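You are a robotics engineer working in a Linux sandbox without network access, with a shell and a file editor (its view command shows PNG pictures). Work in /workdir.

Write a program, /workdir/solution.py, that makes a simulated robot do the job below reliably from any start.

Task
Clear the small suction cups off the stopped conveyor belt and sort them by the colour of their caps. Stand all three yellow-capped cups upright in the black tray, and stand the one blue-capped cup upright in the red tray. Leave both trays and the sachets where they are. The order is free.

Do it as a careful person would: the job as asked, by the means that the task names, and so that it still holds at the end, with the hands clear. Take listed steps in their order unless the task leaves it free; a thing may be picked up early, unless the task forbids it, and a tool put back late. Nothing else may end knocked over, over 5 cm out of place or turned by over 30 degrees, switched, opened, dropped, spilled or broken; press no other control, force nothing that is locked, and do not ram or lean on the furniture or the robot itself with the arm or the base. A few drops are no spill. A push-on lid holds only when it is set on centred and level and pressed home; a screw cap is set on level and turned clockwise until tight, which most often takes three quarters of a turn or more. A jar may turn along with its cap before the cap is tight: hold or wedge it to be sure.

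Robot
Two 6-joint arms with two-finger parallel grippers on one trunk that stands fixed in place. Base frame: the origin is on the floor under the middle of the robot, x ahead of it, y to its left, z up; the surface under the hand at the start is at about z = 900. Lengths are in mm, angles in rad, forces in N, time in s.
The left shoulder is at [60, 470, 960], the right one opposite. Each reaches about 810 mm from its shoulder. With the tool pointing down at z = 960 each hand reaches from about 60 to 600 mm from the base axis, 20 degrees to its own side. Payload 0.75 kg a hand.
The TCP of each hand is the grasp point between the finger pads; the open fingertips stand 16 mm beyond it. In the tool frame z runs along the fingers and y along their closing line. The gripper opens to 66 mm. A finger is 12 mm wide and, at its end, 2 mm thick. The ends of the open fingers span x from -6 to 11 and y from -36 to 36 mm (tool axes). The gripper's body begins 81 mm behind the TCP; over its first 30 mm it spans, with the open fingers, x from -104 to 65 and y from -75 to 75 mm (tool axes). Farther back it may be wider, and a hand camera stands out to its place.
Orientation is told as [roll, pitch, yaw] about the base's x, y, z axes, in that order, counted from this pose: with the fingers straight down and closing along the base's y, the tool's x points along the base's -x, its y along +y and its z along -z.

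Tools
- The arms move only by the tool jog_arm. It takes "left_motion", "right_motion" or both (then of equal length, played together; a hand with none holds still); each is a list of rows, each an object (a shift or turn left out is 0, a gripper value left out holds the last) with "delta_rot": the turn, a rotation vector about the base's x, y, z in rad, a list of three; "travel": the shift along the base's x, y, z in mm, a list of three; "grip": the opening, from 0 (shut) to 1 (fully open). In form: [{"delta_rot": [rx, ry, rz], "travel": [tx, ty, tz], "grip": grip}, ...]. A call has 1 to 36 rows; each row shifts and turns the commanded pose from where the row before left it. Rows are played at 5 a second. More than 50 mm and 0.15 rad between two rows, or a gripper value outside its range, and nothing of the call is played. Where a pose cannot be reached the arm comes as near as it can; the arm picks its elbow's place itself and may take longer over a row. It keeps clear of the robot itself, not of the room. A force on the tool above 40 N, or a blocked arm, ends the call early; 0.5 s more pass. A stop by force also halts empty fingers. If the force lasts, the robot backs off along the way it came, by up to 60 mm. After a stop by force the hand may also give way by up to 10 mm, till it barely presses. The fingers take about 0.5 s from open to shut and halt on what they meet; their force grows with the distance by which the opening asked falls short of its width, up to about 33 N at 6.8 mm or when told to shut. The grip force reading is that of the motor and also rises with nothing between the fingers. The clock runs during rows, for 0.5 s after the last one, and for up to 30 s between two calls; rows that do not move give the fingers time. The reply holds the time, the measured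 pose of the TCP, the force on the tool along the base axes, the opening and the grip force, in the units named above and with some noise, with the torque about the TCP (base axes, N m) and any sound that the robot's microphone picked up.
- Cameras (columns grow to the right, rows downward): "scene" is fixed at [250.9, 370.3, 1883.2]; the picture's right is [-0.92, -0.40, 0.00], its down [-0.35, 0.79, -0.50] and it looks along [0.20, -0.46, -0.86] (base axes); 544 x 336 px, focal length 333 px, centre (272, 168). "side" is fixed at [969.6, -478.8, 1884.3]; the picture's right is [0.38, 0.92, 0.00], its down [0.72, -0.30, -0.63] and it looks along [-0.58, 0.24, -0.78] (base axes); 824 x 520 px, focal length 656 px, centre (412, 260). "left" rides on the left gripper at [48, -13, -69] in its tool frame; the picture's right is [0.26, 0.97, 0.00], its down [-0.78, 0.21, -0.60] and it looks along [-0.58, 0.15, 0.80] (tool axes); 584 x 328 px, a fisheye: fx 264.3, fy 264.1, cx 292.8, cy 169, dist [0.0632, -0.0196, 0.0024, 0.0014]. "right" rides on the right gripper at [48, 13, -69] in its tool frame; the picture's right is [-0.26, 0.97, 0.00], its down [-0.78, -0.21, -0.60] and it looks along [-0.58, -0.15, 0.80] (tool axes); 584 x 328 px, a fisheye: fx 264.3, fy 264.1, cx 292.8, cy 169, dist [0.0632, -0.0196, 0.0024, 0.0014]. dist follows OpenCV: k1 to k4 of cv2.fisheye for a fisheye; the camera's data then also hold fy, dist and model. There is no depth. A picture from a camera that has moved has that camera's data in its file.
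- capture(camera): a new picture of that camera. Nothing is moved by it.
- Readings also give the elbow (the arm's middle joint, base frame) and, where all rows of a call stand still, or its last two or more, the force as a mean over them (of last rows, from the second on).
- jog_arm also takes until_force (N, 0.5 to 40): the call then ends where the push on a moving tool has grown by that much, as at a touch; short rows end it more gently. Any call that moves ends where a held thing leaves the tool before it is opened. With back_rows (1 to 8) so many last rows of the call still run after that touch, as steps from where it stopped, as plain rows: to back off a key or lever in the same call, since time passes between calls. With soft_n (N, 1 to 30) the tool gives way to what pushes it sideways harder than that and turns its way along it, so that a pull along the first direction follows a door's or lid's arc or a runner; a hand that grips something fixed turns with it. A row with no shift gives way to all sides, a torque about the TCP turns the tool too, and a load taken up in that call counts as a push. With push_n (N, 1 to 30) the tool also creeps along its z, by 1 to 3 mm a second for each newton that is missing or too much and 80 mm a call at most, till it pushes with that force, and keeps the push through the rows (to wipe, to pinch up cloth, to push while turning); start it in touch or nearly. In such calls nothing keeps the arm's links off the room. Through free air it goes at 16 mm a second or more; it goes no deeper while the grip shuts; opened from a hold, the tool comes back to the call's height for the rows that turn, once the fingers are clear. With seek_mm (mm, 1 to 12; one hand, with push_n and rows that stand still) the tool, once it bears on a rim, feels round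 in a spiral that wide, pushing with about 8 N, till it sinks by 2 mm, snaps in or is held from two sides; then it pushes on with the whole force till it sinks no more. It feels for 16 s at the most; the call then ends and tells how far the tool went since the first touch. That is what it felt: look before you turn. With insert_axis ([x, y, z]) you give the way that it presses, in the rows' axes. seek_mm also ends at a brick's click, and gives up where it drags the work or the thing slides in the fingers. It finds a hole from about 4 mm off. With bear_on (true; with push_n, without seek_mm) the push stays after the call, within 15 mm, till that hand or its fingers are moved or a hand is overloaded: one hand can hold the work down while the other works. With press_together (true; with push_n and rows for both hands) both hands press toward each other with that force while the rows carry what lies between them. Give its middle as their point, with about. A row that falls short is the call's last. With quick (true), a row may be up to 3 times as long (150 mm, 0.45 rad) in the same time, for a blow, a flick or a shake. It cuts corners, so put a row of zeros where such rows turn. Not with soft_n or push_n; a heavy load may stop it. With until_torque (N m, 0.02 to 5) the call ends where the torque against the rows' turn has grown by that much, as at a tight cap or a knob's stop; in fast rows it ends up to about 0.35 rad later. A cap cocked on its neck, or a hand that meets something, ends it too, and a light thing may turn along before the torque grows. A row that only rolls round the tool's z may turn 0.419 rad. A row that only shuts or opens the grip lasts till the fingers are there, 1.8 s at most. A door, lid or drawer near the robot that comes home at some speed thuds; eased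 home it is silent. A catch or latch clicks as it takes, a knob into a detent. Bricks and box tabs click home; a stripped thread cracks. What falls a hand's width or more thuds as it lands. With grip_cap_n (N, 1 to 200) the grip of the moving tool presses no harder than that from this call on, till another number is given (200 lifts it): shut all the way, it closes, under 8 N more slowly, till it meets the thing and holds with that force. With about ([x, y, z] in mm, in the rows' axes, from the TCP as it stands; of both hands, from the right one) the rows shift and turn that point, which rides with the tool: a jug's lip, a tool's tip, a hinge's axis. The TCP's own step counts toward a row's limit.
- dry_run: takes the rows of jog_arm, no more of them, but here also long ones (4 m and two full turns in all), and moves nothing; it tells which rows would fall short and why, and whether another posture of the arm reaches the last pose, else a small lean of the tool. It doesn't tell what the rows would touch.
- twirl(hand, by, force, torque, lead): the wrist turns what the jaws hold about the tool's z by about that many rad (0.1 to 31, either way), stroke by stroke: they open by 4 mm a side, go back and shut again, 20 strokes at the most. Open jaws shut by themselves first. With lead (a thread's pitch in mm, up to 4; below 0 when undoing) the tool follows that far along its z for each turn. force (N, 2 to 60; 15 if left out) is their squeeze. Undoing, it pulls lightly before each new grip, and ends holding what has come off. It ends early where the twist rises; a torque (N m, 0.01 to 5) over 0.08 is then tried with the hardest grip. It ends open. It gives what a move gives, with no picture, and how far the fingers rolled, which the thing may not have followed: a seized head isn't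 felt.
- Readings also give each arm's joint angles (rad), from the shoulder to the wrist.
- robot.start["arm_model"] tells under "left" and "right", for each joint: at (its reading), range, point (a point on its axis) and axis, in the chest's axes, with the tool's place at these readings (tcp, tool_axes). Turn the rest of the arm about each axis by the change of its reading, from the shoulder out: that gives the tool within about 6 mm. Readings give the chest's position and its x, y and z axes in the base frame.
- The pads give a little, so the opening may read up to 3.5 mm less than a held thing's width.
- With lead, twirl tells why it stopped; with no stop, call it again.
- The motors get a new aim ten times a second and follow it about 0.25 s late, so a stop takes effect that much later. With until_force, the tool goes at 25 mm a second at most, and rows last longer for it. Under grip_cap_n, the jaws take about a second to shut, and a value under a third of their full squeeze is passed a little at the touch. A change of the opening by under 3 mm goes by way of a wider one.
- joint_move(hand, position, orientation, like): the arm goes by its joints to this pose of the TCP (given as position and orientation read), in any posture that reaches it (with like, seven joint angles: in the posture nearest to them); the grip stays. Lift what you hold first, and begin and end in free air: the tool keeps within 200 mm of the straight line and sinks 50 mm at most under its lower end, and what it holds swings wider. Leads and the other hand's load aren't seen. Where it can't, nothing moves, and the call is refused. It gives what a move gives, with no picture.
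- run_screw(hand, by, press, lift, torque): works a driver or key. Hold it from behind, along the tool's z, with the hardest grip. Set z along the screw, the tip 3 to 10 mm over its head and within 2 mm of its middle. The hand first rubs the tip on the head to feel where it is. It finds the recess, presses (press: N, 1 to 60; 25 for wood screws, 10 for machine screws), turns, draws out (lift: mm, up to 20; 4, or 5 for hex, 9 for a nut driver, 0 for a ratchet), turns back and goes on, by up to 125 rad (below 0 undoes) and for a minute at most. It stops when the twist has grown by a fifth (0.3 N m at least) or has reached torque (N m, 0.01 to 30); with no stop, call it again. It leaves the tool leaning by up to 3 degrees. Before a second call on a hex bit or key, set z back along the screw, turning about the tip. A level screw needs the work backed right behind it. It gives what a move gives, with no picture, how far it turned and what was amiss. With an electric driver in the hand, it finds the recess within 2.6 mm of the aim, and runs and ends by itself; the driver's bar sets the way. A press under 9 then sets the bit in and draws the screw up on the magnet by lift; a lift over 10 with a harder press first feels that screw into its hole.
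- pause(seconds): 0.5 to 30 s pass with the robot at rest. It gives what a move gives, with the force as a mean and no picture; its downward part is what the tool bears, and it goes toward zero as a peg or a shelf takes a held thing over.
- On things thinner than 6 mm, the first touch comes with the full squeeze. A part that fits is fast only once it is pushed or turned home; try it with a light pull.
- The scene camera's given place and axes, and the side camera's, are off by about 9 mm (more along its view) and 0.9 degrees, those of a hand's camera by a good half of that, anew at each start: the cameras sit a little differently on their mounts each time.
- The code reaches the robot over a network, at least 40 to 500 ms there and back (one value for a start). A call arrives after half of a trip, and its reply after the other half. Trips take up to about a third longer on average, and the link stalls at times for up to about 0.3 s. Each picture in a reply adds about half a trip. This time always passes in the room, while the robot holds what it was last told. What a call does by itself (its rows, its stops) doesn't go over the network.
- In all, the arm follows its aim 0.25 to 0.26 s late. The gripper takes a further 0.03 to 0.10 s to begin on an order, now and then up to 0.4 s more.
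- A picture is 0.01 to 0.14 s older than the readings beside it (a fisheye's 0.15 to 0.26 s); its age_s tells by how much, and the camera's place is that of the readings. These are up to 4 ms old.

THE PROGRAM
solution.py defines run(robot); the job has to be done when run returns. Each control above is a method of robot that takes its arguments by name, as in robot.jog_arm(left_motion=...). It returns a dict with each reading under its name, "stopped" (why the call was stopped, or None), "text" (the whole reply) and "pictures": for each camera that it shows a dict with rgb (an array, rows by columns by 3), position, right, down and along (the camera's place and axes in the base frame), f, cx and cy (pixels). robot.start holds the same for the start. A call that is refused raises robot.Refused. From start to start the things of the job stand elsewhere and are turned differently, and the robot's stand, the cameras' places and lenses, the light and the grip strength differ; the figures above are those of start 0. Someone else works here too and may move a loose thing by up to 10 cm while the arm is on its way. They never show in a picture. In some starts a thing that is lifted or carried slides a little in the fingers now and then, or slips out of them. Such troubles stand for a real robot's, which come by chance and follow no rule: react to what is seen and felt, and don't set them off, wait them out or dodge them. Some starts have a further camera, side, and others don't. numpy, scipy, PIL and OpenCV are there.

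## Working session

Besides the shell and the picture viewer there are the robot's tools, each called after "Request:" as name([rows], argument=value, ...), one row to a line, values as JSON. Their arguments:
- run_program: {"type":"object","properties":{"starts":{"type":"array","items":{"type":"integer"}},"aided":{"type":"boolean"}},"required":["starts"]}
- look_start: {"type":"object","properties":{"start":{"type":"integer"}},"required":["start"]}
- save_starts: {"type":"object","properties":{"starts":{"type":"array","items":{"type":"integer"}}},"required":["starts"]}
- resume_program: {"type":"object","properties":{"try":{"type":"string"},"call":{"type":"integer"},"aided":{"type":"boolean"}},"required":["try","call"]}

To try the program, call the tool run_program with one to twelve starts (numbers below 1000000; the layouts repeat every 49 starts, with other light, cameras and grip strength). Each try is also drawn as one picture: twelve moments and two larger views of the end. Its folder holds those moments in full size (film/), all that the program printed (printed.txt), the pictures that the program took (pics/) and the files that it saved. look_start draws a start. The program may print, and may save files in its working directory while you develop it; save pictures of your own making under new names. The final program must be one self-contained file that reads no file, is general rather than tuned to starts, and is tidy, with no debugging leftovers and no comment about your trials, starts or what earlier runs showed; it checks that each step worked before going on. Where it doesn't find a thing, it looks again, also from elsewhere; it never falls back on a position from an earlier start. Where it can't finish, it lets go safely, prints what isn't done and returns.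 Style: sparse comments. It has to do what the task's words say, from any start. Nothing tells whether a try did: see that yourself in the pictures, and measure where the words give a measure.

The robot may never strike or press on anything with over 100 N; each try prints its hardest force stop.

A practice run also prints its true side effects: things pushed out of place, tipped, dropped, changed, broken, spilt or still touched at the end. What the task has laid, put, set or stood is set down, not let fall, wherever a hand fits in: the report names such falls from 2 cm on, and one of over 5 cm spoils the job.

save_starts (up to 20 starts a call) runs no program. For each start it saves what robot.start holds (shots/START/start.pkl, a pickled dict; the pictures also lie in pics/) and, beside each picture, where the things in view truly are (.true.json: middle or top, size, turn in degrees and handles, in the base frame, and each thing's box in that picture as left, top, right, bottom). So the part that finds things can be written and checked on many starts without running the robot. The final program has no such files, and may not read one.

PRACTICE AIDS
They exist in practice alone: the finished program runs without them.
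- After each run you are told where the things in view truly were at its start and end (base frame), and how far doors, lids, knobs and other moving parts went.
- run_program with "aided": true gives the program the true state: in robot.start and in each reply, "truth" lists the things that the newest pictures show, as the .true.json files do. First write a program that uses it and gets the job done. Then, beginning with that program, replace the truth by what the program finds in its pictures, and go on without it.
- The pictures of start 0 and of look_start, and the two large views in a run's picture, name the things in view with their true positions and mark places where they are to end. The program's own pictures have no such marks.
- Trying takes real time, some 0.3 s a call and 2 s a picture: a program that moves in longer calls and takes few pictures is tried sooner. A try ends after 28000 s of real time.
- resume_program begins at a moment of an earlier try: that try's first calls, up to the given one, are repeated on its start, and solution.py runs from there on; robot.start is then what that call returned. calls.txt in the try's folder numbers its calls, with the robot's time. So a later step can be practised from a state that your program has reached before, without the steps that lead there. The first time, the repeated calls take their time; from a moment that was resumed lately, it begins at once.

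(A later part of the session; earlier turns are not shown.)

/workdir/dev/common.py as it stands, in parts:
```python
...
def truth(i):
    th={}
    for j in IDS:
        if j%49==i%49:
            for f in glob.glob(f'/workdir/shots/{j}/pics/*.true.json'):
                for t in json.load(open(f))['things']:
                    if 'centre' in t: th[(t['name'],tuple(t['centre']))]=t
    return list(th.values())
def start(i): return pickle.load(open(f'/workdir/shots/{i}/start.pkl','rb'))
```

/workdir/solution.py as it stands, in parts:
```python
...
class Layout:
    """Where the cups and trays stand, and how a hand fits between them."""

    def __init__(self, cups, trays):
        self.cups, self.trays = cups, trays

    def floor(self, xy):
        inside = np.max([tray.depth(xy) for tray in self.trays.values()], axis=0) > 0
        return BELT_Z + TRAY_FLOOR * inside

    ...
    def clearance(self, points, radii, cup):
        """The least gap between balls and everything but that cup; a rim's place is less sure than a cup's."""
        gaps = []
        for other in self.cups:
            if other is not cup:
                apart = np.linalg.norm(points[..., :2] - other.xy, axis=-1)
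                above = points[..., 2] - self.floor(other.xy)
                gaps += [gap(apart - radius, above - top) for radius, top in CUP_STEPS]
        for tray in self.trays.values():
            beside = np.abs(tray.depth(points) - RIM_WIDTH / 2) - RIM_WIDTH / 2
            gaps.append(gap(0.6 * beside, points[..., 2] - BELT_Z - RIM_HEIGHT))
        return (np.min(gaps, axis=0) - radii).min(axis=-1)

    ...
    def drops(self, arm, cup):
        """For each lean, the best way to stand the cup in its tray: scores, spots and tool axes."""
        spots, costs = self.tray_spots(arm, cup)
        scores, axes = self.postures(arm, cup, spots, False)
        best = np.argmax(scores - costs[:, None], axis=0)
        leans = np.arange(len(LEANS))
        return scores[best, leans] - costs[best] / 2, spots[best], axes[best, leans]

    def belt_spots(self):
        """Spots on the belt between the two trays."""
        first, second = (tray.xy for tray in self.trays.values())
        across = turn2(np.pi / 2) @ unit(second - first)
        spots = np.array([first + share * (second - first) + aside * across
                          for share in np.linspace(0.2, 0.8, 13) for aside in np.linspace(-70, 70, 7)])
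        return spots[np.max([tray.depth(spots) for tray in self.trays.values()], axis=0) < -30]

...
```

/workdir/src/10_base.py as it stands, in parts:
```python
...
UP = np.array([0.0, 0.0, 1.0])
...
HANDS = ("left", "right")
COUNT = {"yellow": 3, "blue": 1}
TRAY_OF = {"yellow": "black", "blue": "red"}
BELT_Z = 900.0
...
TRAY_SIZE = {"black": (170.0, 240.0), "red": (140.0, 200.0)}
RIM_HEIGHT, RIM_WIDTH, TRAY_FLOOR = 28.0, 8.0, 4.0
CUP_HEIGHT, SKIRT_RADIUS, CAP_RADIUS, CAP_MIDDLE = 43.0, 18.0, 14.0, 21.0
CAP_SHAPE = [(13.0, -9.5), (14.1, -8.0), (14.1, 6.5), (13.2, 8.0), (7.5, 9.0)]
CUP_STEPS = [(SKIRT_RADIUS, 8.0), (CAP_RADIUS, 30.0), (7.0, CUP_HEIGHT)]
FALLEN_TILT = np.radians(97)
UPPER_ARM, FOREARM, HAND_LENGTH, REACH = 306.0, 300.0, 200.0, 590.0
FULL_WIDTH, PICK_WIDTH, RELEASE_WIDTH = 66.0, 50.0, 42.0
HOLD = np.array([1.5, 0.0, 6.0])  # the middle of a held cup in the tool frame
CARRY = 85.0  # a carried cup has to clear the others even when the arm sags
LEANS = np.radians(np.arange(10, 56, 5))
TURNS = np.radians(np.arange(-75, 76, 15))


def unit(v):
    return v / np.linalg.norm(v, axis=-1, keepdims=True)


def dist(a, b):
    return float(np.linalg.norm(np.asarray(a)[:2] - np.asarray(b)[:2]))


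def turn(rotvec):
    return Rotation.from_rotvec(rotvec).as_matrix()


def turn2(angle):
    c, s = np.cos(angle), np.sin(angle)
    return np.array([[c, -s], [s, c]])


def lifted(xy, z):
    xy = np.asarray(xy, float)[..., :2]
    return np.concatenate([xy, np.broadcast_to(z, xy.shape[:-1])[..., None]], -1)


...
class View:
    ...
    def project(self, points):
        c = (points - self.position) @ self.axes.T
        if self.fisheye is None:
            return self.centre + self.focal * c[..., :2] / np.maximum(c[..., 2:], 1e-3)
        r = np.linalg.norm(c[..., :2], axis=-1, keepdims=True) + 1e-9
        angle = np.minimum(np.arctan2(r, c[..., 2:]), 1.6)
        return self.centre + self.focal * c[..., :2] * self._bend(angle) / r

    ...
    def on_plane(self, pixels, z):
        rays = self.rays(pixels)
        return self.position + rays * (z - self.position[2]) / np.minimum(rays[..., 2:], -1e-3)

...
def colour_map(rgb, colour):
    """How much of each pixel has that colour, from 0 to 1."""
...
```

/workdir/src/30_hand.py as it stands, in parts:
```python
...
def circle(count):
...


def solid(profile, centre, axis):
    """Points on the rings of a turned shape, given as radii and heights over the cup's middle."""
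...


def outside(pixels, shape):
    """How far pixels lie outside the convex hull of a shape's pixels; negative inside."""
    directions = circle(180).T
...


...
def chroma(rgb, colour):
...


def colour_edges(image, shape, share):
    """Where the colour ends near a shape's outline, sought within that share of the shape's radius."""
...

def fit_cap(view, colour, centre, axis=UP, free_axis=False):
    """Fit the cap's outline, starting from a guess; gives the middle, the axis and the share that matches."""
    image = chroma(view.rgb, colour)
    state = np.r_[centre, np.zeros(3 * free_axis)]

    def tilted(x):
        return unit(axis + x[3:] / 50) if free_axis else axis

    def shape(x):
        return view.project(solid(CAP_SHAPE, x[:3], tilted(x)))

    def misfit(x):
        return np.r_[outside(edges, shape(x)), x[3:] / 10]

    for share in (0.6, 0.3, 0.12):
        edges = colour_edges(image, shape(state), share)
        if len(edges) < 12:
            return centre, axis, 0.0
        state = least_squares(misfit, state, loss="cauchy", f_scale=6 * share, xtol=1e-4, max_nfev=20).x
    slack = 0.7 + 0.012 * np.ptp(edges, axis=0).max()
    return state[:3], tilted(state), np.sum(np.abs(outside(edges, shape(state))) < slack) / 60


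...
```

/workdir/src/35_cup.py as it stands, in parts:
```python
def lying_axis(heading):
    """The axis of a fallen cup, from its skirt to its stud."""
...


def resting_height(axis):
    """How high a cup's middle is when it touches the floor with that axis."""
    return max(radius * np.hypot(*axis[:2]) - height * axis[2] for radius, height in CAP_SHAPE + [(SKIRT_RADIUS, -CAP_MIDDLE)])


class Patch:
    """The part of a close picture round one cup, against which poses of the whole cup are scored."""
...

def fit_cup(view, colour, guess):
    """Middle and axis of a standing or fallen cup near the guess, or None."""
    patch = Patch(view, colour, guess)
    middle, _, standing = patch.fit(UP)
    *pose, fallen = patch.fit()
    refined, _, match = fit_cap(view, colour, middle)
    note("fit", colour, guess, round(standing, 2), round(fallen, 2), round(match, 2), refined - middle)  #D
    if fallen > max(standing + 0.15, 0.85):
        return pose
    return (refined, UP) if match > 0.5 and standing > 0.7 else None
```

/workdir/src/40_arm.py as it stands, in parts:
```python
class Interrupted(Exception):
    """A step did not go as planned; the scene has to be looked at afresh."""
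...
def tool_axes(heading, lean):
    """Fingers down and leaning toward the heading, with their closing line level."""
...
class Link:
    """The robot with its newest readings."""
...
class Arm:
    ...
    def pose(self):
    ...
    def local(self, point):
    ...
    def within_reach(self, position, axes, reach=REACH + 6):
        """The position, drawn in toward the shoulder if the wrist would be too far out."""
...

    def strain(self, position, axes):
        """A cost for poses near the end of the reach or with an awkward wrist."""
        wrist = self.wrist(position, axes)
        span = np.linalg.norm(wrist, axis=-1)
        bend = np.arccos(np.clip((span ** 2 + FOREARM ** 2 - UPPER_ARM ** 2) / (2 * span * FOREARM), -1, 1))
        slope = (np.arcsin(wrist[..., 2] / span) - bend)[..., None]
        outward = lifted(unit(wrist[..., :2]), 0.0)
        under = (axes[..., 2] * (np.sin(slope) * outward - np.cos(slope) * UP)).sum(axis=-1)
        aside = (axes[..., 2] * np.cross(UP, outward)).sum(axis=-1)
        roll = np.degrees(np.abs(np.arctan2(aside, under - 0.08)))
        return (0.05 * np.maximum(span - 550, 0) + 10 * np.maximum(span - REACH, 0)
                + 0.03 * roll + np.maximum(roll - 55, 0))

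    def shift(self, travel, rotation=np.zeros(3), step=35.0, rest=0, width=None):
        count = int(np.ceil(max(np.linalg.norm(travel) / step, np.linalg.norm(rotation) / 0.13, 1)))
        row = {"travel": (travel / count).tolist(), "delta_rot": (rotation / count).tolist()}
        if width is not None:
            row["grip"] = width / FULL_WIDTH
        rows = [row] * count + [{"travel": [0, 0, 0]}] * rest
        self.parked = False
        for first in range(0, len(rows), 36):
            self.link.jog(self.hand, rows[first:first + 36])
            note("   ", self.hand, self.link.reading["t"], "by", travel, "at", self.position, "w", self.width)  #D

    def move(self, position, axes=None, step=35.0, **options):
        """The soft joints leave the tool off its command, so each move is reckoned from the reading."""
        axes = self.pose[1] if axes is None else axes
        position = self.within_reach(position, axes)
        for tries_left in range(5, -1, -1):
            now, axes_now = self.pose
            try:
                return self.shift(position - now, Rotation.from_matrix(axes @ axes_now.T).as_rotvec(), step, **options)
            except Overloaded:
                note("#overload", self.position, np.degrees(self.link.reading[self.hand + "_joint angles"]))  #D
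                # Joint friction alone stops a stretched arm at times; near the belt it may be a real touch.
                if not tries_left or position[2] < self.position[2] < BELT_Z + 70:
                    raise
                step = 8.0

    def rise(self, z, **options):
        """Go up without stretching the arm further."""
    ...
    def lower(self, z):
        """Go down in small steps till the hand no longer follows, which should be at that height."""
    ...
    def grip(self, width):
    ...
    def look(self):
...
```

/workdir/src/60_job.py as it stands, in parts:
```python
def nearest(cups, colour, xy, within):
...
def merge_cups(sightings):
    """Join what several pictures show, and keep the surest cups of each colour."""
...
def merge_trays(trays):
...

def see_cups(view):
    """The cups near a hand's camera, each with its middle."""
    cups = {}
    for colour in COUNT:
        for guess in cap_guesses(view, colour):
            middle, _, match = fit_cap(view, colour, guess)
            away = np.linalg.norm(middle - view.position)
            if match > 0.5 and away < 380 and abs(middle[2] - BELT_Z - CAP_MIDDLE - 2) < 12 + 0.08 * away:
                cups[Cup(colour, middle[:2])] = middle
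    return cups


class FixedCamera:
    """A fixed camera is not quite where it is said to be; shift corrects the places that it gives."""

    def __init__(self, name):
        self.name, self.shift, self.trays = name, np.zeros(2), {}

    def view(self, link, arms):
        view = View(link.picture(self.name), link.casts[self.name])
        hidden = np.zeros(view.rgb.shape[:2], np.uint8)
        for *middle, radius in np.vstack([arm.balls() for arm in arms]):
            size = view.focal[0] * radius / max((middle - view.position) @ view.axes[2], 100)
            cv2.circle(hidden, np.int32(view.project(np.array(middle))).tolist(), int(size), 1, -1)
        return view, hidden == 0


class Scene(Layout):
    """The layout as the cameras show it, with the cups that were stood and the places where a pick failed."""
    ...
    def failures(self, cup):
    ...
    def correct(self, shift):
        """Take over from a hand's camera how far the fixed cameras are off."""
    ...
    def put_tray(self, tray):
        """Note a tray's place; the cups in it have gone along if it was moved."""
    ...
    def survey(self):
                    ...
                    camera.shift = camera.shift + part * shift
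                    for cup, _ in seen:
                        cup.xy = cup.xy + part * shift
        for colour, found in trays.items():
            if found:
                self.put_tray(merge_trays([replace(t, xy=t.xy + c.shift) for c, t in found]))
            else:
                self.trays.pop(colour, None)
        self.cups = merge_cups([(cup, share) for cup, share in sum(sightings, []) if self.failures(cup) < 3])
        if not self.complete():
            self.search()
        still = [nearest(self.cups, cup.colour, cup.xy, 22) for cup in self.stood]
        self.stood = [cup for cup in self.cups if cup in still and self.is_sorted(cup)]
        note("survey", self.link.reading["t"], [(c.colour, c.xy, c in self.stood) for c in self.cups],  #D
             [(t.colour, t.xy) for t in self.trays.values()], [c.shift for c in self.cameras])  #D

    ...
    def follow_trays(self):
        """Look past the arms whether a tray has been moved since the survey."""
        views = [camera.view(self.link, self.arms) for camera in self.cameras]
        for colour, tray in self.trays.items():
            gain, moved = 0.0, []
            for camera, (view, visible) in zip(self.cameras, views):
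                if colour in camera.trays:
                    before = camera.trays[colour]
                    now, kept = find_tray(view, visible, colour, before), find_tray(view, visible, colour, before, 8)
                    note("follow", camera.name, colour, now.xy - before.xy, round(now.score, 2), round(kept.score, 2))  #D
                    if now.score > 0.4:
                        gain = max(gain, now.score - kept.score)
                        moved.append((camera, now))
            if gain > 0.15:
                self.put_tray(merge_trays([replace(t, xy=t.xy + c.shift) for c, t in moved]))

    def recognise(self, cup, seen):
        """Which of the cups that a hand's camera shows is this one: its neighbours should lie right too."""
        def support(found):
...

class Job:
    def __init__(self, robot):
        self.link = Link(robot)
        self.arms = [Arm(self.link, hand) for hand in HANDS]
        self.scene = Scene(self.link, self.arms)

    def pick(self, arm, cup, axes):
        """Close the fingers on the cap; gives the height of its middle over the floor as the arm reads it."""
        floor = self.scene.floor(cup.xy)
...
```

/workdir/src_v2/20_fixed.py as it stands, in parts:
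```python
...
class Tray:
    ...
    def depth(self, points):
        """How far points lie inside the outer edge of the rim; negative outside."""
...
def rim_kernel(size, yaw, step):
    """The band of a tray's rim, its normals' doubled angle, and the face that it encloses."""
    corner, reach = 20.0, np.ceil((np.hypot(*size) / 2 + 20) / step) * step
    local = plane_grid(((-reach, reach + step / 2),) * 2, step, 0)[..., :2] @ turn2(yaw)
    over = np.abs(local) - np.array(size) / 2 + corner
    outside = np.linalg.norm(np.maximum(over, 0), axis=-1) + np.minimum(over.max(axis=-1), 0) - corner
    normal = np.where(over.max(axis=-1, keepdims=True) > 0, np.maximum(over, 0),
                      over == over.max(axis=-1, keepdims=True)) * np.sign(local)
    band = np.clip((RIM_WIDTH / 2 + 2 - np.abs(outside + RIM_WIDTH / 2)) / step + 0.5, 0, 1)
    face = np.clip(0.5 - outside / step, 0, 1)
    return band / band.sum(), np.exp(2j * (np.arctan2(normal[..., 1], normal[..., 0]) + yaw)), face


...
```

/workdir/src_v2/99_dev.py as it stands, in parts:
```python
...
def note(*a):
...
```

```bash
cd /workdir && python3 - <<'EOF'
p='src/10_base.py'; s=open(p).read()
s=s.replace('TURNS = np.radians(np.arange(-75, 76, 15))','TURNS = np.radians(np.arange(-75, 76, 15))\nWIDE_LEANS = np.radians(np.arange(-35, 56, 10))')
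s=s.replace('def lifted(','''def bearing(v):
    return np.arctan2(v[..., 1], v[..., 0])


def lifted(''')
open(p,'w').write(s)

p='src/20_fixed.py'; s=open(p).read()
s=s.replace('np.arctan2(normal[..., 1], normal[..., 0])','bearing(normal)')
open(p,'w').write(s)

p='src/30_hand.py'; s=open(p).read()
a=s.index('def fit_cap(')
s=s[:a]+'''def fit_cap(view, colour, middle, axis):
    """Fit the cap's outline, starting from a guess; gives the middle and the share of the outline that matches."""
    image = chroma(view.rgb, colour)

    def shape(centre):
        return view.project(solid(CAP_SHAPE, centre, axis))

    for share in (0.6, 0.3, 0.12):
        edges = colour_edges(image, shape(middle), share)
        if len(edges) < 12:
            return middle, 0.0
        middle = least_squares(lambda centre: outside(edges, shape(centre)), middle,
                               loss="cauchy", f_scale=6 * share, xtol=1e-4, max_nfev=20).x
    slack = 0.7 + 0.012 * np.ptp(edges, axis=0).max()
    return middle, np.sum(np.abs(outside(edges, shape(middle))) < slack) / 60
'''
open(p,'w').write(s)

p='src/35_cup.py'; s=open(p).read()
s=s.replace('''    return max(radius * np.hypot(*axis[:2]) - height * axis[2] for radius, height in CAP_SHAPE + [(SKIRT_RADIUS, -CAP_MIDDLE)])
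''','''    rings = CAP_SHAPE + [(SKIRT_RADIUS, -CAP_MIDDLE)]
    return max(radius * np.hypot(*axis[:2]) - height * axis[2] for radius, height in rings)


@dataclass(eq=False)
class Cup:
    colour: str
    xy: np.ndarray
    heading: float = None  # where the stud of a fallen cup points

    @property
    def fallen(self):
        return self.heading is not None

    @property
    def axis(self):
        return lying_axis(self.heading) if self.fallen else UP
''')
a=s.index('def fit_cup(')
s=s[:a]+'''def fit_cup(view, colour, guess):
    """The standing or fallen cup near the guess with its middle, or None."""
    patch = Patch(view, colour, guess)
    middle, _, standing = patch.fit(UP)
    lying, axis, fallen = patch.fit()
    middle, match = fit_cap(view, colour, middle, UP)
    note("fit", colour, guess, round(standing, 2), round(fallen, 2), round(match, 2), middle)  #D
    if fallen > max(standing + 0.15, 0.85):
        return Cup(colour, lying[:2], bearing(axis)), lying
    if match > 0.5 and standing > 0.6:
        return Cup(colour, middle[:2]), middle


def locate(view, colour, guess, axis):
    """The middle of a cup with a known axis, or None. The cap's outline tells it best unless the skirt is in front."""
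    middle, _, score = Patch(view, colour, guess).fit(axis)
    if axis @ unit(view.position - middle) < -0.3:
        note("locate", round(score, 2))  #D
        return middle if score > 0.7 else None
    middle, match = max((fit_cap(view, colour, start, axis) for start in (guess, middle)), key=lambda fit: fit[1])
    note("locate", round(score, 2), round(match, 2))  #D
    return middle if match > 0.42 else None


def see_cups(view):
    """The cups near a hand's camera, each with its middle."""
    cups = {}
    for colour in COUNT:
        mask = cv2.morphologyEx(np.uint8(colour_map(view.rgb, colour) > 0.3), cv2.MORPH_OPEN, np.ones((3, 3)))
        _, _, stats, centres = cv2.connectedComponentsWithStats(mask)
        for guess in view.on_plane(centres[1:][stats[1:, cv2.CC_STAT_AREA] > 60], BELT_Z + CAP_MIDDLE):
            away = np.linalg.norm(guess - view.position)
            cup, middle = away < 380 and fit_cup(view, colour, guess) or (None, None)
            if cup and abs(middle[2] - guess[2]) < 16 + 0.06 * away:
                cups[cup] = middle
    return cups
'''
open(p,'w').write(s)

p='src/40_arm.py'; s=open(p).read()
a=s.index('    def strain('); b=s.index('    def shift(')
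s=s[:a]+'''    def twist(self, position, axes):
        """How far the hand is turned about the vertical from facing away from its shoulder."""
        angle = bearing(axes[..., 1]) - np.pi / 2 - bearing(self.wrist(position, axes))
        return (angle + np.pi) % (2 * np.pi) - np.pi

    def strain(self, position, axes):
        """A cost for poses near the end of the reach or with an awkward wrist."""
        wrist = self.wrist(position, axes)
        span = np.linalg.norm(wrist, axis=-1)
        bend = np.arccos(np.clip((span ** 2 + FOREARM ** 2 - UPPER_ARM ** 2) / (2 * span * FOREARM), -1, 1))
        slope = np.arcsin(wrist[..., 2] / span) - bend
        forearm = tool_axes(bearing(wrist), slope + np.pi / 2)
        under, aside, ahead = np.einsum("...i,...ij->j...", axes[..., 2], forearm)
        roll = np.degrees(np.abs(np.arctan2(aside, under - 0.08)))
        twist = np.degrees(np.abs(self.twist(position, axes)))
        limits = (span - REACH) * 10, roll - 55, twist - 138, np.degrees(np.arccos(ahead)) - 112
        return 0.05 * np.maximum(span - 550, 0) + 0.03 * (roll + twist) + np.maximum(limits, 0).sum(axis=0)

'''+s[b:]
s=s.replace('''        position = self.within_reach(position, axes)
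        for tries_left''','''        position = self.within_reach(position, axes)
        if abs(self.twist(position, axes) - self.twist(*self.pose)) > 2.6:
            # The shortest turn might lead round the back, where the wrist has its stop.
            half = (self.position + position) / 2
            self.move(half, tool_axes(bearing(half - self.shoulder), 0.4), step)
        for tries_left''')
open(p,'w').write(s)
EOF
cat > src/50_plan.py <<'EOF'


@dataclass
class Transfer:
    """A cup's way in one grasp: into its tray, or by an offset to a stop with other tool axes."""
    score: float
    cup: Cup
    arm: Arm
    axes: np.ndarray
    lean: int = None
    offset: np.ndarray = None
    end_axes: np.ndarray = None


def hand_balls(side, width):
    """The low parts of a hand as balls in the tool frame: camera, motor, finger rail and fingers."""
    balls = [(53, -14 * side, -76, 16)] + [(x, y, -97, 17) for x in (-90, -55) for y in (-20, 20)]
    balls += [(26, y, -86, 13) for y in range(-62, 63, 31)]
    for back in range(0, 64, 7):
        for x in (-1 - 0.37 * back, 9 + 0.25 * back):
            for y in (width / 2, width / 2 + min(2 + 0.4 * back, 24)):
                balls += [(x, y, 15.5 - back, 0), (x, -y, 15.5 - back, 0)]
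    return np.array(balls, float)


def gap(beside, above):
    return np.hypot(np.maximum(beside, 0), np.maximum(above, 0)) + np.minimum(np.maximum(beside, above), 0)


def both(first, second):
    """The score of two steps together: the worse one decides."""
    return np.minimum(first, second) + 0.05 * np.maximum(first, second)


def best_index(scores):
    return np.unravel_index(np.argmax(scores), scores.shape)


class Layout:
    """Where the cups and trays stand, and how a hand fits between them."""

    def __init__(self, cups, trays):
        self.cups, self.trays = cups, trays

    def floor(self, xy):
        inside = np.max([tray.depth(xy) for tray in self.trays.values()], axis=0) > 0
        return BELT_Z + TRAY_FLOOR * inside

    def is_sorted(self, cup):
        tray = self.trays.get(TRAY_OF[cup.colour])
        return tray is not None and tray.depth(cup.xy) > RIM_WIDTH

    def clearance(self, points, radii, cup):
        """The least gap between balls and everything but that cup; a rim's place is less sure than a cup's."""
        gaps = []
        for other in self.cups:
            if other is not cup:
                apart = np.linalg.norm(points[..., :2] - other.xy, axis=-1)
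                above = points[..., 2] - self.floor(other.xy)
                gaps += [gap(apart - radius, above - top) for radius, top in (FALLEN_STEPS if other.fallen else CUP_STEPS)]
        for tray in self.trays.values():
            beside = np.abs(tray.depth(points) - RIM_WIDTH / 2) - RIM_WIDTH / 2
            gaps.append(gap(0.6 * beside, points[..., 2] - BELT_Z - RIM_HEIGHT))
        return (np.min(gaps, axis=0) - radii).min(axis=-1)

    def room(self, cup, spots):
        """How much room the cup itself would have on each spot."""
        ring = circle(24) * (FALLEN_STEPS if cup.fallen else CUP_STEPS)[0][0]
        return self.clearance(lifted(spots[:, None] + ring, BELT_Z + TRAY_FLOOR), 0, cup)[:, None, None]

    def scores(self, arm, cup, spots, axes, picking):
        """How well the hand fits round the cup on each spot, for a table of tool axes."""
        tcp = lifted(spots, self.floor(spots) + resting_height(cup.axis))[:, None, None] - axes @ HOLD
        axes = np.broadcast_to(axes, tcp.shape + (3,))
        strain = arm.strain(tcp, axes)
        fit = strain < 38
        balls = hand_balls(arm.side, PICK_WIDTH if picking else RELEASE_WIDTH)
        if picking:
            balls = np.vstack([balls - [0, 0, back, 0] for back in (0, 16, 32)])
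        points = tcp[fit][:, None] + balls[:, :3] @ axes[fit].swapaxes(1, 2)
        over_belt = (points[..., 2] - balls[:, 3] - BELT_Z)[:, balls[:, 3] > 0].min(axis=1)
        scores = np.full(fit.shape, -99.0)
        scores[fit] = np.minimum(np.minimum(self.clearance(points, balls[:, 3], cup), over_belt), 20) - strain[fit]
        return scores

    def postures(self, arm, cup, spots, picking):
        """For a standing cup on each spot and for each lean, the score and the tool axes of the best heading."""
        axes = tool_axes(bearing(spots - arm.shoulder[:2])[:, None, None] + TURNS, LEANS[:, None])
        scores = self.scores(arm, cup, spots, axes, picking) - 4 * np.abs(LEANS[:, None] - 0.45)
        if not picking:
            scores = np.minimum(scores, self.room(cup, spots))
        best = scores.argmax(axis=-1)[..., None]
        return np.take_along_axis(scores, best, 2)[..., 0], np.take_along_axis(axes, best[..., None, None], 2)[:, :, 0]

    def tray_spots(self, cup):
        tray = self.trays[TRAY_OF[cup.colour]]
        return tray.xy + np.array([(x, y) for x in (-24, 0, 24) for y in range(-54, 55, 18)]) @ turn2(-tray.yaw)

    def belt_spots(self):
        """Spots on the belt between the two trays."""
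        first, second = (tray.xy for tray in self.trays.values())
        across = turn2(np.pi / 2) @ unit(second - first)
        spots = np.array([first + share * (second - first) + aside * across
                          for share in np.linspace(0.2, 0.8, 13) for aside in np.linspace(-70, 70, 7)])
        return spots[np.max([tray.depth(spots) for tray in self.trays.values()], axis=0) < -30]

    def drops(self, arm, cup):
        """For each lean, the best way to stand the cup in its tray: scores, spots and tool axes.

        A row along the tray's middle is filled from the far end.
        """
        tray, spots = self.trays[TRAY_OF[cup.colour]], self.tray_spots(cup)
        far = -54 if tray.local(arm.shoulder)[1] > 0 else 54
        row = {0: 0} if COUNT[cup.colour] == 1 else {far: 0, 0: 3, -far: 2}
        taken = [tray.local(c.xy)[1] for c in self.cups if c is not cup and tray.depth(c.xy) > 0]
        row = {y: cost for y, cost in row.items() if all(abs(y - t) > 30 for t in taken)} or row
        costs = np.min([0.12 * np.linalg.norm(tray.local(spots) - [0, y], axis=1) + row[y] for y in row], axis=0)
        scores, axes = self.postures(arm, cup, spots, False)
        best, leans = np.argmax(scores - costs[:, None], axis=0), np.arange(len(LEANS))
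        return scores[best, leans] - costs[best] / 2, spots[best], axes[best, leans]

    def ways_standing(self, arms, cups):
        """Transfers straight into the trays, and if none is good, to a spot from where that can be done."""
        picks = {(cup, arm): self.postures(arm, cup, cup.xy[None], True) for cup in cups for arm in arms}
        drops = {(cup, arm): self.drops(arm, cup)[0] for cup in cups for arm in arms}
        ways = []
        for (cup, arm), (scores, axes) in picks.items():
            total = both(scores[0], drops[cup, arm])
            ways.append(Transfer(total.max(), cup, arm, axes[0, total.argmax()], total.argmax()))
        spots = self.belt_spots()
        if any(way.score > 5 for way in ways) or not len(spots):
            return ways
        for cup in cups:
            onward = np.max([both(self.postures(arm, cup, spots, True)[0], drops[cup, arm]) for arm in arms], axis=(0, 2))
            for arm in arms:
                (scores, axes), (ends, end_axes) = picks[cup, arm], self.postures(arm, cup, spots, False)
                total = both(both(scores, ends), onward[:, None]) - 4
                spot, lean = best_index(total)
                ways.append(Transfer(total.max(), cup, arm, axes[0, lean], None, spots[spot] - cup.xy, end_axes[spot, lean]))
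        return ways

    def ways_fallen(self, arms, cup):
        """Transfers that stand a fallen cup up by leaning the hand over, or first lay it where that can be done."""
        offsets = np.vstack([cup.xy, self.belt_spots(), self.tray_spots(cup)]) - cup.xy
        axes = tool_axes(cup.heading + np.radians(np.arange(0, 360, 15))[:, None], WIDE_LEANS)
        room = self.room(cup, cup.xy + offsets) + 8
        fits = {arm: self.scores(arm, cup, cup.xy + offsets, axes, True) for arm in arms}
        grasps = [(arm, first, sign) for arm in arms for first, sign in ((0, 1), (len(axes) // 2, -1))]
        ways, onward = [], -99
        for arm, first, sign in grasps:
            ends = np.minimum(fits[arm], room)
            tilts = np.abs(FALLEN_TILT - sign * (WIDE_LEANS - WIDE_LEANS[:, None]))
            stands = ends.max(axis=(0, 1)) - 6 * tilts - 99 * (tilts > 0.5)
            total = both(fits[arm], stands.max(axis=1))
            onward = np.maximum(onward, np.roll(total.max(axis=2), -first, axis=1))
            lean = total[0, first].argmax()
            end = stands[lean].argmax()
            spot, heading = best_index(ends[..., end])
            ways.append(Transfer(total[0, first, lean], cup, arm, axes[first, lean], None, offsets[spot], axes[heading, end]))
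        for arm, first, _ in grasps if max(way.score for way in ways) < 3 else []:
            total = both(both(np.minimum(fits[arm], room), fits[arm][0, first]), np.roll(onward, first, axis=1)[..., None]) - 4
            spot, heading, lean = best_index(total)
            ways.append(Transfer(total.max(), cup, arm, axes[first, lean], None, offsets[spot], axes[heading, lean]))
        return ways

    def plan(self, arms, cups):
        """The best next transfer for one of these cups, or None."""
        ways = self.ways_standing(arms, [cup for cup in cups if not cup.fallen])
        ways += [way for cup in cups if cup.fallen for way in self.ways_fallen(arms, cup)]
        return max((way for way in ways if way.score > -30), key=lambda way: way.score, default=None)
EOF
sed -i 's/^FALLEN_TILT = .*/FALLEN_STEPS, FALLEN_TILT = [(26.0, 36.0)], np.radians(97)/' src/10_base.py
python3 - <<'EOF'
s=open('/workdir/src/60_job.py').read()
a=s.index('def see_cups('); b=s.index('class FixedCamera')
s=s[:a]+s[b:]
s=s.replace('''        self.cups = merge_cups([(cup, share) for cup, share in sum(sightings, []) if self.failures(cup) < 3])
''','''        fallen = [cup for cup in self.cups if cup.fallen]
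        self.cups = merge_cups([(cup, share) for cup, share in sum(sightings, []) if self.failures(cup) < 3])
        for cup in self.cups:
            cup.heading = (nearest(fallen, cup.colour, cup.xy, 22) or cup).heading
''')
s=s.replace('[(c.colour, c.xy, c in self.stood) for c in self.cups]','[(c.colour[0], c.xy, c in self.stood, c.heading and round(np.degrees(c.heading))) for c in self.cups]')
a=s.index('class Job:')
open('/workdir/src/60_scene.py','w').write(s[:a].rstrip()+'\n')
import os; os.remove('/workdir/src/60_job.py')
EOF
cat > src/70_job.py <<'EOF'


class Load:
    """A cup in a hand, with its middle and axis in the tool frame."""

    def __init__(self, arm, cup, height_error):
        self.arm, self.cup, self.height_error = arm, cup, height_error
        self.middle, self.axis = HOLD, unit(cup.axis @ arm.pose[1] * [1, 0, 1])

    def check(self):
        """See whether the cup is still there and how far it has slid in the fingers; gives its middle."""
        position, axes = self.arm.pose
        middle = locate(self.arm.look(), self.cup.colour, position + axes @ self.middle, axes @ self.axis)
        note("held", None if middle is None else self.arm.local(middle) - HOLD, self.arm.width)  #D
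        if not self.arm.holds:
            raise Interrupted(f"the {self.cup.colour} cup slipped out")
        if middle is not None and np.all(np.abs(self.arm.local(middle) - HOLD) < (25, 7, 25)):
            self.middle = self.arm.local(middle)
        return position + axes @ self.middle

    def above(self, spot, z, axes):
        """Where the tool is when the cup's lowest point is over that spot at that height."""
        return lifted(spot, z + self.height_error + resting_height(axes @ self.axis)) - axes @ self.middle

    def lift(self):
        for _ in range(2):
            self.arm.rise(self.above(self.cup.xy, BELT_Z + CARRY, self.arm.pose[1])[2], step=15)
            before = self.middle
            self.check()
            if np.linalg.norm(self.middle - before) < 6:
                return

    def carry(self, spot, axes):
        self.arm.move(self.above(spot, BELT_Z + CARRY, axes), axes, step=25, rest=1)

    def set_down(self, spot, floor, axes):
        """Lower the cup till it rests, let go and draw back; gives the cup as it is then seen."""
        arm, colour = self.arm, self.cup.colour
        self.check()
        arm.move(self.above(spot, floor + 30, axes), axes, step=15)
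        arm.move(self.above(spot, floor + 14, axes), axes, step=10)
        arm.lower(self.above(spot, floor, axes)[2])
        middle = self.check()
        if arm.position[2] > self.above(spot, floor + 14, axes)[2]:
            raise Interrupted(f"the {colour} cup met something")
        arm.grip(RELEASE_WIDTH)
        arm.move(arm.position + 25 * UP, step=10)
        arm.move(middle - 60 * axes[:, 2], step=15, rest=1)
        found = fit_cup(arm.look(), colour, middle)
        note("stood", found, found and found[1] - middle)  #D
        if found is None or np.linalg.norm(found[1] - middle) > 30:
            raise Interrupted(f"the {colour} cup is not seen where it was set")
        return found[0]


class Job:
    def __init__(self, robot):
        self.link = Link(robot)
        self.arms = [Arm(self.link, hand) for hand in HANDS]
        self.scene = Scene(self.link, self.arms)

    def approach(self, arm, cup, axes):
        """Find the cup with the hand's camera from some way off; gives its middle and the tool axes for it."""
        middle = lifted(cup.xy, self.scene.floor(cup.xy) + resting_height(cup.axis))
        arm.move(middle - axes @ HOLD - 135 * axes[:, 2], axes, rest=1)
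        seen = see_cups(arm.look())
        found = self.scene.recognise(cup, seen)
        note("hover", [(c.colour, m, c.heading and round(np.degrees(c.heading))) for c, m in seen.items()], found and found.xy - cup.xy)  #D
        if found is None:
            raise Interrupted(f"the {cup.colour} cup is not where it was")
        self.scene.correct(found.xy - cup.xy)
        planned = replace(cup)
        cup.heading = found.heading
        if cup.axis @ planned.axis < 0.9:
            raise Interrupted(f"the {cup.colour} cup {'lies on its side' if cup.fallen else 'stands after all'}")
        if cup.fallen:
            axes = turn((cup.heading - planned.heading) * UP) @ axes
        if arm.strain(seen[found] - axes @ HOLD, axes) > 70:
            raise Interrupted(f"the {cup.colour} cup is farther out than it seemed")
        return seen[found], axes

    def pick(self, arm, cup, axes):
        """Steer the fingers round the cap by the hand's camera, and close them."""
        middle, axes = self.approach(arm, cup, axes)
        for away, gain in [(55, 1), (18, 1), (0, 0.9)] + [(0, 0.7)] * 5:
            position, aim = arm.position, axes if away > 18 else arm.pose[1]
            way = middle + 1.5 * UP - aim @ HOLD - away * aim[:, 2] - position
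            arm.move(position + gain * way, aim, step=20, rest=1, width=PICK_WIDTH)
            before, middle = middle, locate(arm.look(), cup.colour, middle, cup.axis)
            if middle is None or np.linalg.norm(middle - before) > 7 + away / 4:
                note("lost", middle, before)  #D
                raise Interrupted(f"the {cup.colour} cup has moved")
            off = arm.local(middle + 1.5 * UP) - HOLD
            note("close", away, middle, "off", off)  #D
            if np.all(np.abs(off) < (3, 4, 3.5)):
                break
        if np.any(np.abs(off) > (5, 7, 5)):
            raise Interrupted("the fingers did not get round the cap")
        self.scene.correct(middle[:2] - cup.xy)
        arm.grip(0.0)
        if not 22 < arm.width < 31:
            arm.grip(PICK_WIDTH)
            raise Interrupted(f"the fingers did not get hold of the {cup.colour} cup")
        return Load(arm, cup, middle[2] - self.scene.floor(cup.xy) - resting_height(cup.axis))

    def bring(self, load, transfer):
        """Carry the cup over its place, following a tray that is moved; gives the spot and the tool axes."""
        if transfer.offset is not None:
            spot = load.cup.xy + transfer.offset
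            load.carry(spot, transfer.end_axes)
            return spot, transfer.end_axes
        for _ in range(3):
            _, spots, axes = self.scene.drops(load.arm, load.cup)
            note("to", spots[transfer.lean], _[transfer.lean])  #D
            load.carry(spots[transfer.lean], axes[transfer.lean])
            if not self.scene.follow_trays():
                return spots[transfer.lean], axes[transfer.lean]
        raise Interrupted("the trays do not stay in place")

    def transfer(self, transfer):
        arm, cup = transfer.arm, transfer.cup
        load = self.pick(arm, cup, transfer.axes)
        first_axes = arm.pose[1]
        try:
            load.lift()
            spot, axes = self.bring(load, transfer)
            found = load.set_down(spot, self.scene.floor(spot), axes)
        except Interrupted:
            if arm.holds:
                load.lift()
                load.carry(cup.xy, first_axes)
                load.set_down(cup.xy, self.scene.floor(cup.xy), first_axes)
            raise
        cup.xy, cup.heading = found.xy, found.heading
        if not cup.fallen:
            self.scene.stood.append(cup)

    def let_go(self, arm):
        """Open the hand, but only once a cup in it rests on something, and lift it clear."""
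        with suppress(Interrupted):
            if arm.holds:
                arm.lower(BELT_Z + CAP_MIDDLE + 5)
        with suppress(Interrupted):
            arm.grip(max(RELEASE_WIDTH, arm.width))
            arm.rise(BELT_Z + 130, step=15)

    def next_transfer(self):
        """What to do next, with cups that have given trouble last; None when nothing can be done."""
        scene = self.scene
        if len(scene.trays) < len(TRAY_SIZE):
            return None
        todo = [cup for cup in scene.cups if cup not in scene.stood]
        return (scene.plan(self.arms, [cup for cup in todo if scene.failures(cup) < 3])
                or scene.plan(self.arms, [cup for cup in todo if scene.failures(cup) < 6]))

    def work(self):
        idle = 0
        for rounds_left in range(30, -1, -1):
            transfer = None
            try:
                self.scene.survey()
                if len(self.scene.stood) == sum(COUNT.values()) or idle == 2 or not rounds_left:
                    return
                transfer = self.next_transfer()
                idle = 0 if transfer else idle + 1
                if transfer:
                    note("PLAN", transfer.cup.colour, transfer.cup.xy, transfer.arm.hand, round(transfer.score), "lean", np.degrees(np.arccos(-transfer.axes[2, 2])).round(), "twist", np.degrees(transfer.arm.twist(lifted(transfer.cup.xy, 920), transfer.axes)).round(), transfer.offset, transfer.cup.fallen and np.degrees(np.arccos((transfer.end_axes @ transfer.axes.T @ transfer.cup.axis)[2])).round())  #D
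                    self.transfer(transfer)
            except Interrupted as reason:
                print(f"Looking again: {reason}.")
                if transfer:
                    self.scene.failed.append(transfer.cup)
                    self.let_go(transfer.arm)

    def report(self):
        for colour, count in COUNT.items():
            done = sum(cup.colour == colour for cup in self.scene.stood)
            verdict = "Done" if done == count else "Not done"
            print(f"{verdict}: {done} of {count} {colour}-capped cups seen standing in the {TRAY_OF[colour]} tray.")


def run(robot):
    job = Job(robot)
    job.work()
    job.report()
EOF
python3 - <<'EOF'
p='/workdir/src/60_scene.py'; s=open(p).read()
s=s.replace('''        views = [camera.view(self.link, self.arms) for camera in self.cameras]
''','''        views, changed = [camera.view(self.link, self.arms) for camera in self.cameras], False
''')
s=s.replace('''                self.put_tray(merge_trays([replace(t, xy=t.xy + c.shift) for c, t in moved]))
''','''                self.put_tray(merge_trays([replace(t, xy=t.xy + c.shift) for c, t in moved]))
                changed |= dist(tray.xy, self.trays[colour].xy) > 10
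        return changed
''')
open(p,'w').write(s)
EOF
cat > dev/t6.py <<'EOF'
from common import *
from lib import *
import time,sys,builtins
print=builtins.print
np.set_printoptions(precision=0,suppress=True,linewidth=200)
class Rb: pass
def setup(i):
    r=Rb(); r.start=start(i); link=Link(r); arms=[Arm(link,h) for h in HANDS]
    th=truth(i)
    cups=[Cup(c,np.array(t['centre'][:2])) for t in th for c in COUNT if c in t['name']]
    trays={c:Tray(c,np.array(t['centre'][:2]),np.radians(t['yaw'])) for t in th for c in TRAY_SIZE if c in t['name']}
    return arms,cups,trays,Layout(cups,trays)
def one(i):
    arms,cups,trays,L=setup(i); out=f'{i:2}'; t0=time.time(); worst=99
    if len(sys.argv)>1:
        rng=np.random.default_rng(i); c=cups[rng.integers(4)]; c.heading=rng.uniform(-3.14,3.14); out+=f' {c.xy} h{np.degrees(c.heading):.0f}'
    for k in range(12):
        todo=[c for c in cups if not L.is_sorted(c) or c.fallen]
        if not todo: break
        T=L.plan(arms,todo)
        if T is None: out+=' STUCK'; break
        tw=np.degrees(T.arm.twist(lifted(T.cup.xy,920),T.axes)); f=''
        if T.offset is None:
            sc,sp,ax=L.drops(T.arm,T.cup); T.cup.xy=sp[T.lean]; w=''
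        else:
            T.cup.xy=T.cup.xy+T.offset; w='R'+str(T.cup.xy)
            if T.cup.fallen:
                a=T.end_axes@T.axes.T@T.cup.axis; T.cup.heading=None if a[2]>0.5 else bearing(a); f='F' if T.cup.fallen else 'U'; w+=f'l{np.degrees(np.arcsin(-T.end_axes[2,0])):.0f}'
        worst=min(worst,T.score)
        if f or (len(sys.argv)==1 and T.score<6): out+=f' |{f}{T.cup.colour[0]}{T.arm.hand[0]} s{T.score:.0f} l{np.degrees(np.arcsin(-T.axes[2,0])):.0f} t{tw:.0f} {w}'
    return out+f' n{k} worst {worst:.0f} {time.time()-t0:.0f}s'
if __name__=='__main__':
    from multiprocessing import Pool
    for o in Pool(2).map(one,range(49)):
        if '|' in o or 'STUCK' in o: print(o)
EOF
./build.sh dev; cd dev; python3 -W ignore t6.py; python3 -W ignore t6.py fallen
```

```text
1250 solution.py
 5 |yl s-3 l45 t19 R[483. -56.] n5 worst -3 3s
 8 |yr s4 l55 t0 R[519. -43.] n6 worst 4 4s
 9 |yl s3 l55 t0 R[500. -89.] n5 worst 3 4s
10 |yl s2 l50 t-38 R[453.  19.] |yr s5 l30 t0  n6 worst 2 7s
11 |yr s5 l45 t-19  |yl s-1 l40 t-36 R[452. -34.] n5 worst -1 3s
15 |yr s6 l10 t63  n5 worst 6 3s
16 |yl s2 l35 t-53 R[424. -55.] |yr s6 l25 t0  n5 worst 2 3s
18 |yr s6 l35 t0  n5 worst 6 3s
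19 |yr s5 l40 t0  n4 worst 5 3s
20 |yl s2 l50 t-38 R[464.  26.] |yr s5 l30 t0  n6 worst 2 6s
21 |yr s5 l40 t-54  n5 worst 5 2s
22 |yl s-1 l40 t0 R[520.   5.] |yr s5 l30 t0  n5 worst -1 2s
23 |yl s5 l45 t0  n5 worst 5 3s
26 |yr s5 l35 t-53  n5 worst 5 3s
27 |yl s2 l25 t0 R[432.  -1.] |yr s5 l25 t0  n5 worst 2 4s
28 |yl s2 l45 t0 R[443. -29.] |yr s5 l25 t0  n5 worst 2 3s
29 |yl s-8 l55 t19 R[521. -65.] |yr s5 l25 t0  n5 worst -8 2s
34 |yr s-5 l45 t0  n5 worst -5 4s
38 |yl s5 l35 t0 R[439. -31.] n5 worst 5 3s
41 |yl s2 l30 t0 R[452.  41.] |yr s5 l35 t0  n6 worst 2 7s
42 |yl s2 l25 t-51 R[462. -15.] |yr s6 l25 t0  n5 worst 2 3s
45 |yr s5 l35 t-53  n5 worst 5 3s
47 |yl s3 l55 t0 R[430. -39.] n6 worst 3 7s
48 |yl s2 l50 t0 R[497.   3.] |yr s5 l25 t0  n6 worst 2 4s
 0 [466. 130.] h-83 |Fbl s15 l5 t-44 R[482. 260.]l5 |Ubl s18 l-25 t-49 R[472. -77.]l45 n7 worst 14 11s
 1 [469.  75.] h162 |Uyl s15 l45 t34 R[512. 204.]l-35 n7 worst 14 7s
 2 [520. 190.] h-73 |Fbl s12 l-5 t-40 R[423. 165.]l-5 |Ubl s18 l-25 t-2 R[489.  76.]l45 n7 worst 8 10s
 3 [470. 140.] h-95 |Fbl s15 l-5 t-54 R[482. 260.]l-5 |Ubl s18 l-25 t-46 R[449.  13.]l45 n7 worst 14 13s
 4 [582. 154.] h4 |Fyl s15 l25 t40 R[446. 158.]l25 |Uyl s18 l-25 t50 R[449. 134.]l45 n6 worst 5 8s
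 5 [672.  94.] h111 STUCK n3 worst 12 7s
 6 [483. -32.] h-56 |Fyl s14 l35 t-8 R[423. -38.]l35 |Uyr s17 l-25 t-113 R[490.  27.]l45 n7 worst 7 10s
 7 [481. 129.] h143 |Ubl s9 l35 t2 R[481. 129.]l-35 n6 worst 9 10s
 8 [647. -15.] h175 STUCK n4 worst 11 5s
 9 [531. -47.] h-77 |Fyl s14 l45 t-36 R[430. -66.]l45 |Uyr s17 l-25 t-100 R[547. -20.]l45 n7 worst 3 8s
10 [495. 165.] h-105 |Ubl s17 l-25 t-62 R[522.  10.]l45 n7 worst 2 12s
11 [608. -17.] h-0 STUCK n4 worst -0 9s
12 [656.  96.] h161 |Uyl s16 l45 t16 R[425. 118.]l-35 n5 worst 11 10s
13 [501.  60.] h128 |Ubl s15 l45 t-12 R[517. 150.]l-35 n5 worst 7 4s
14 [583.  36.] h-50 |Fyl s15 l35 t-12 R[439. 192.]l35 |Uyl s18 l-25 t1 R[487. 172.]l45 n7 worst 6 10s
15 [504.  88.] h114 |Ubl s3 l35 t-32 R[430.  49.]l-35 n6 worst 3 12s
16 [582.  83.] h-25 |Fyl s2 l25 t13 R[425. -31.]l25 |Uyr s16 l-25 t-97 R[448.  -7.]l45 n6 worst 2 12s
17 [566. 132.] h-122 STUCK n3 worst 16 8s
18 [497. 140.] h78 |Ubl s17 l-25 t107 R[446. 126.]l45 n6 worst 6 9s
19 [603. -36.] h153 |Uyl s1 l55 t21 R[440.  15.]l-35 n5 worst 1 10s
20 [495. 147.] h-14 |Fbl s14 l-5 t22 R[492. 165.]l-5 |Ubl s17 l-25 t-90 R[474.  73.]l45 n8 worst 2 17s
21 [524.  42.] h38 |Fyr s12 l45 t-12 R[507.  77.]l45 |Uyl s15 l-25 t101 R[498. -46.]l45 n7 worst 5 5s
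22 [526.  68.] h-108 |Ubr s14 l45 t28 R[516. -43.]l-35 n6 worst -1 5s
23 [550.  44.] h51 |Fyr s-10 l45 t6 R[442.  90.]l45 |Uyl s17 l-25 t87 R[556.  67.]l45 n7 worst -10 15s
24 [470.  10.] h-34 |Fyl s14 l15 t15 R[486. 168.]l15 |Uyl s17 l-25 t-65 R[473. -14.]l45 n7 worst 13 8s
25 [588.  40.] h-180 |Uyl s16 l45 t48 R[428. 116.]l-35 n5 worst 13 11s
26 [502.  83.] h-96 |Fbl s15 l25 t-62 R[500. 260.]l25 |Ubl s18 l-25 t-48 R[456.  -9.]l45 n7 worst 5 11s
27 [544. -23.] h-67 |Fyl s14 l45 t-27 R[442. 144.]l45 |Uyl s18 l-25 t55 R[533. 114.]l45 n8 worst 2 23s
28 [607.  21.] h138 |Uyl s15 l45 t-3 R[419.  81.]l-35 n5 worst 5 9s
29 [510.  60.] h2 |Fbl s-4 l35 t53 R[475. -57.]l35 |Ubr s15 l-25 t-94 R[483. -13.]l45 n7 worst -8 8s
30 [565.   3.] h-26 |Fyl s13 l45 t22 R[516. 163.]l45 |Uyl s16 l-25 t75 R[551.  48.]l45 n8 worst 2 12s
31 [627. 226.] h-156 |Uyl s17 l45 t59 R[440. 211.]l-25 n7 worst 11 10s
32 [488. 102.] h26 |Fbl s14 l25 t75 R[482. 260.]l25 |Ubl s18 l-25 t-59 R[461.  11.]l45 n7 worst 14 12s
33 [539.  65.] h25 |Fbl s12 l45 t78 R[465. -53.]l45 |Ubr s16 l-25 t-103 R[449.  88.]l45 n7 worst 12 12s
34 [654. -61.] h134 STUCK n4 worst 13 5s
35 [521. -10.] h-15 |Fyl s11 l45 t39 R[447. 108.]l45 |Uyl s17 l-25 t79 R[502.  30.]l45 n7 worst 11 11s
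36 [492. -13.] h-37 |Fyl s13 l45 t15 R[485. -86.]l45 |Uyr s16 l-25 t-100 R[478.  71.]l45 n7 worst 7 6s
37 [528. -24.] h58 |Fyr s3 l25 t17 R[446.  21.]l25 |Uyl s15 l45 t-86 R[439. 115.]l-35 n7 worst 3 14s
38 [564. -29.] h-90 |Uyr s-23 l55 t61 R[433. -76.]l-35 n6 worst -23 12s
39 [491. 125.] h14 |Fbl s15 l5 t54 R[443. 187.]l5 |Ubl s18 l-25 t-47 R[458.  49.]l45 n7 worst 14 14s
40 [611.  80.] h70 STUCK n3 worst 15 10s
41 [607. 156.] h96 |Uyl s5 l35 t-63 R[440. 184.]l-35 n7 worst 2 14s
42 [572. -60.] h-22 |Fyl s-27 l55 t30 R[448. 106.]l55 |Uyl s17 l-25 t87 R[592.  74.]l45 n8 worst -27 15s
43 [633. 119.] h-164 |Uyl s-5 l55 t59 R[450. 111.]l-35 n5 worst -5 7s
44 [640. -65.] h-87 STUCK n3 worst 14 8s
45 [487. 128.] h10 |Fbl s14 l5 t50 R[505. 184.]l5 |Ubl s17 l-25 t-83 R[522. 153.]l45 n7 worst 5 8s
46 [573. -82.] h-152 |Uyr s16 l45 t-12 R[ 448. -115.]l-35 n5 worst 16 8s
47 [574. -74.] h91 |Fyr s-10 l45 t65 R[430.  99.]l45 |Uyl s17 l-25 t97 R[547.   7.]l45 n7 worst -10 14s
48 [610. -21.] h34 |Fyr s-5 l45 t-6 R[509.  72.]l45 |Uyl s11 l45 t-88 R[521. 140.]l-35 n8 worst -5 8s
```

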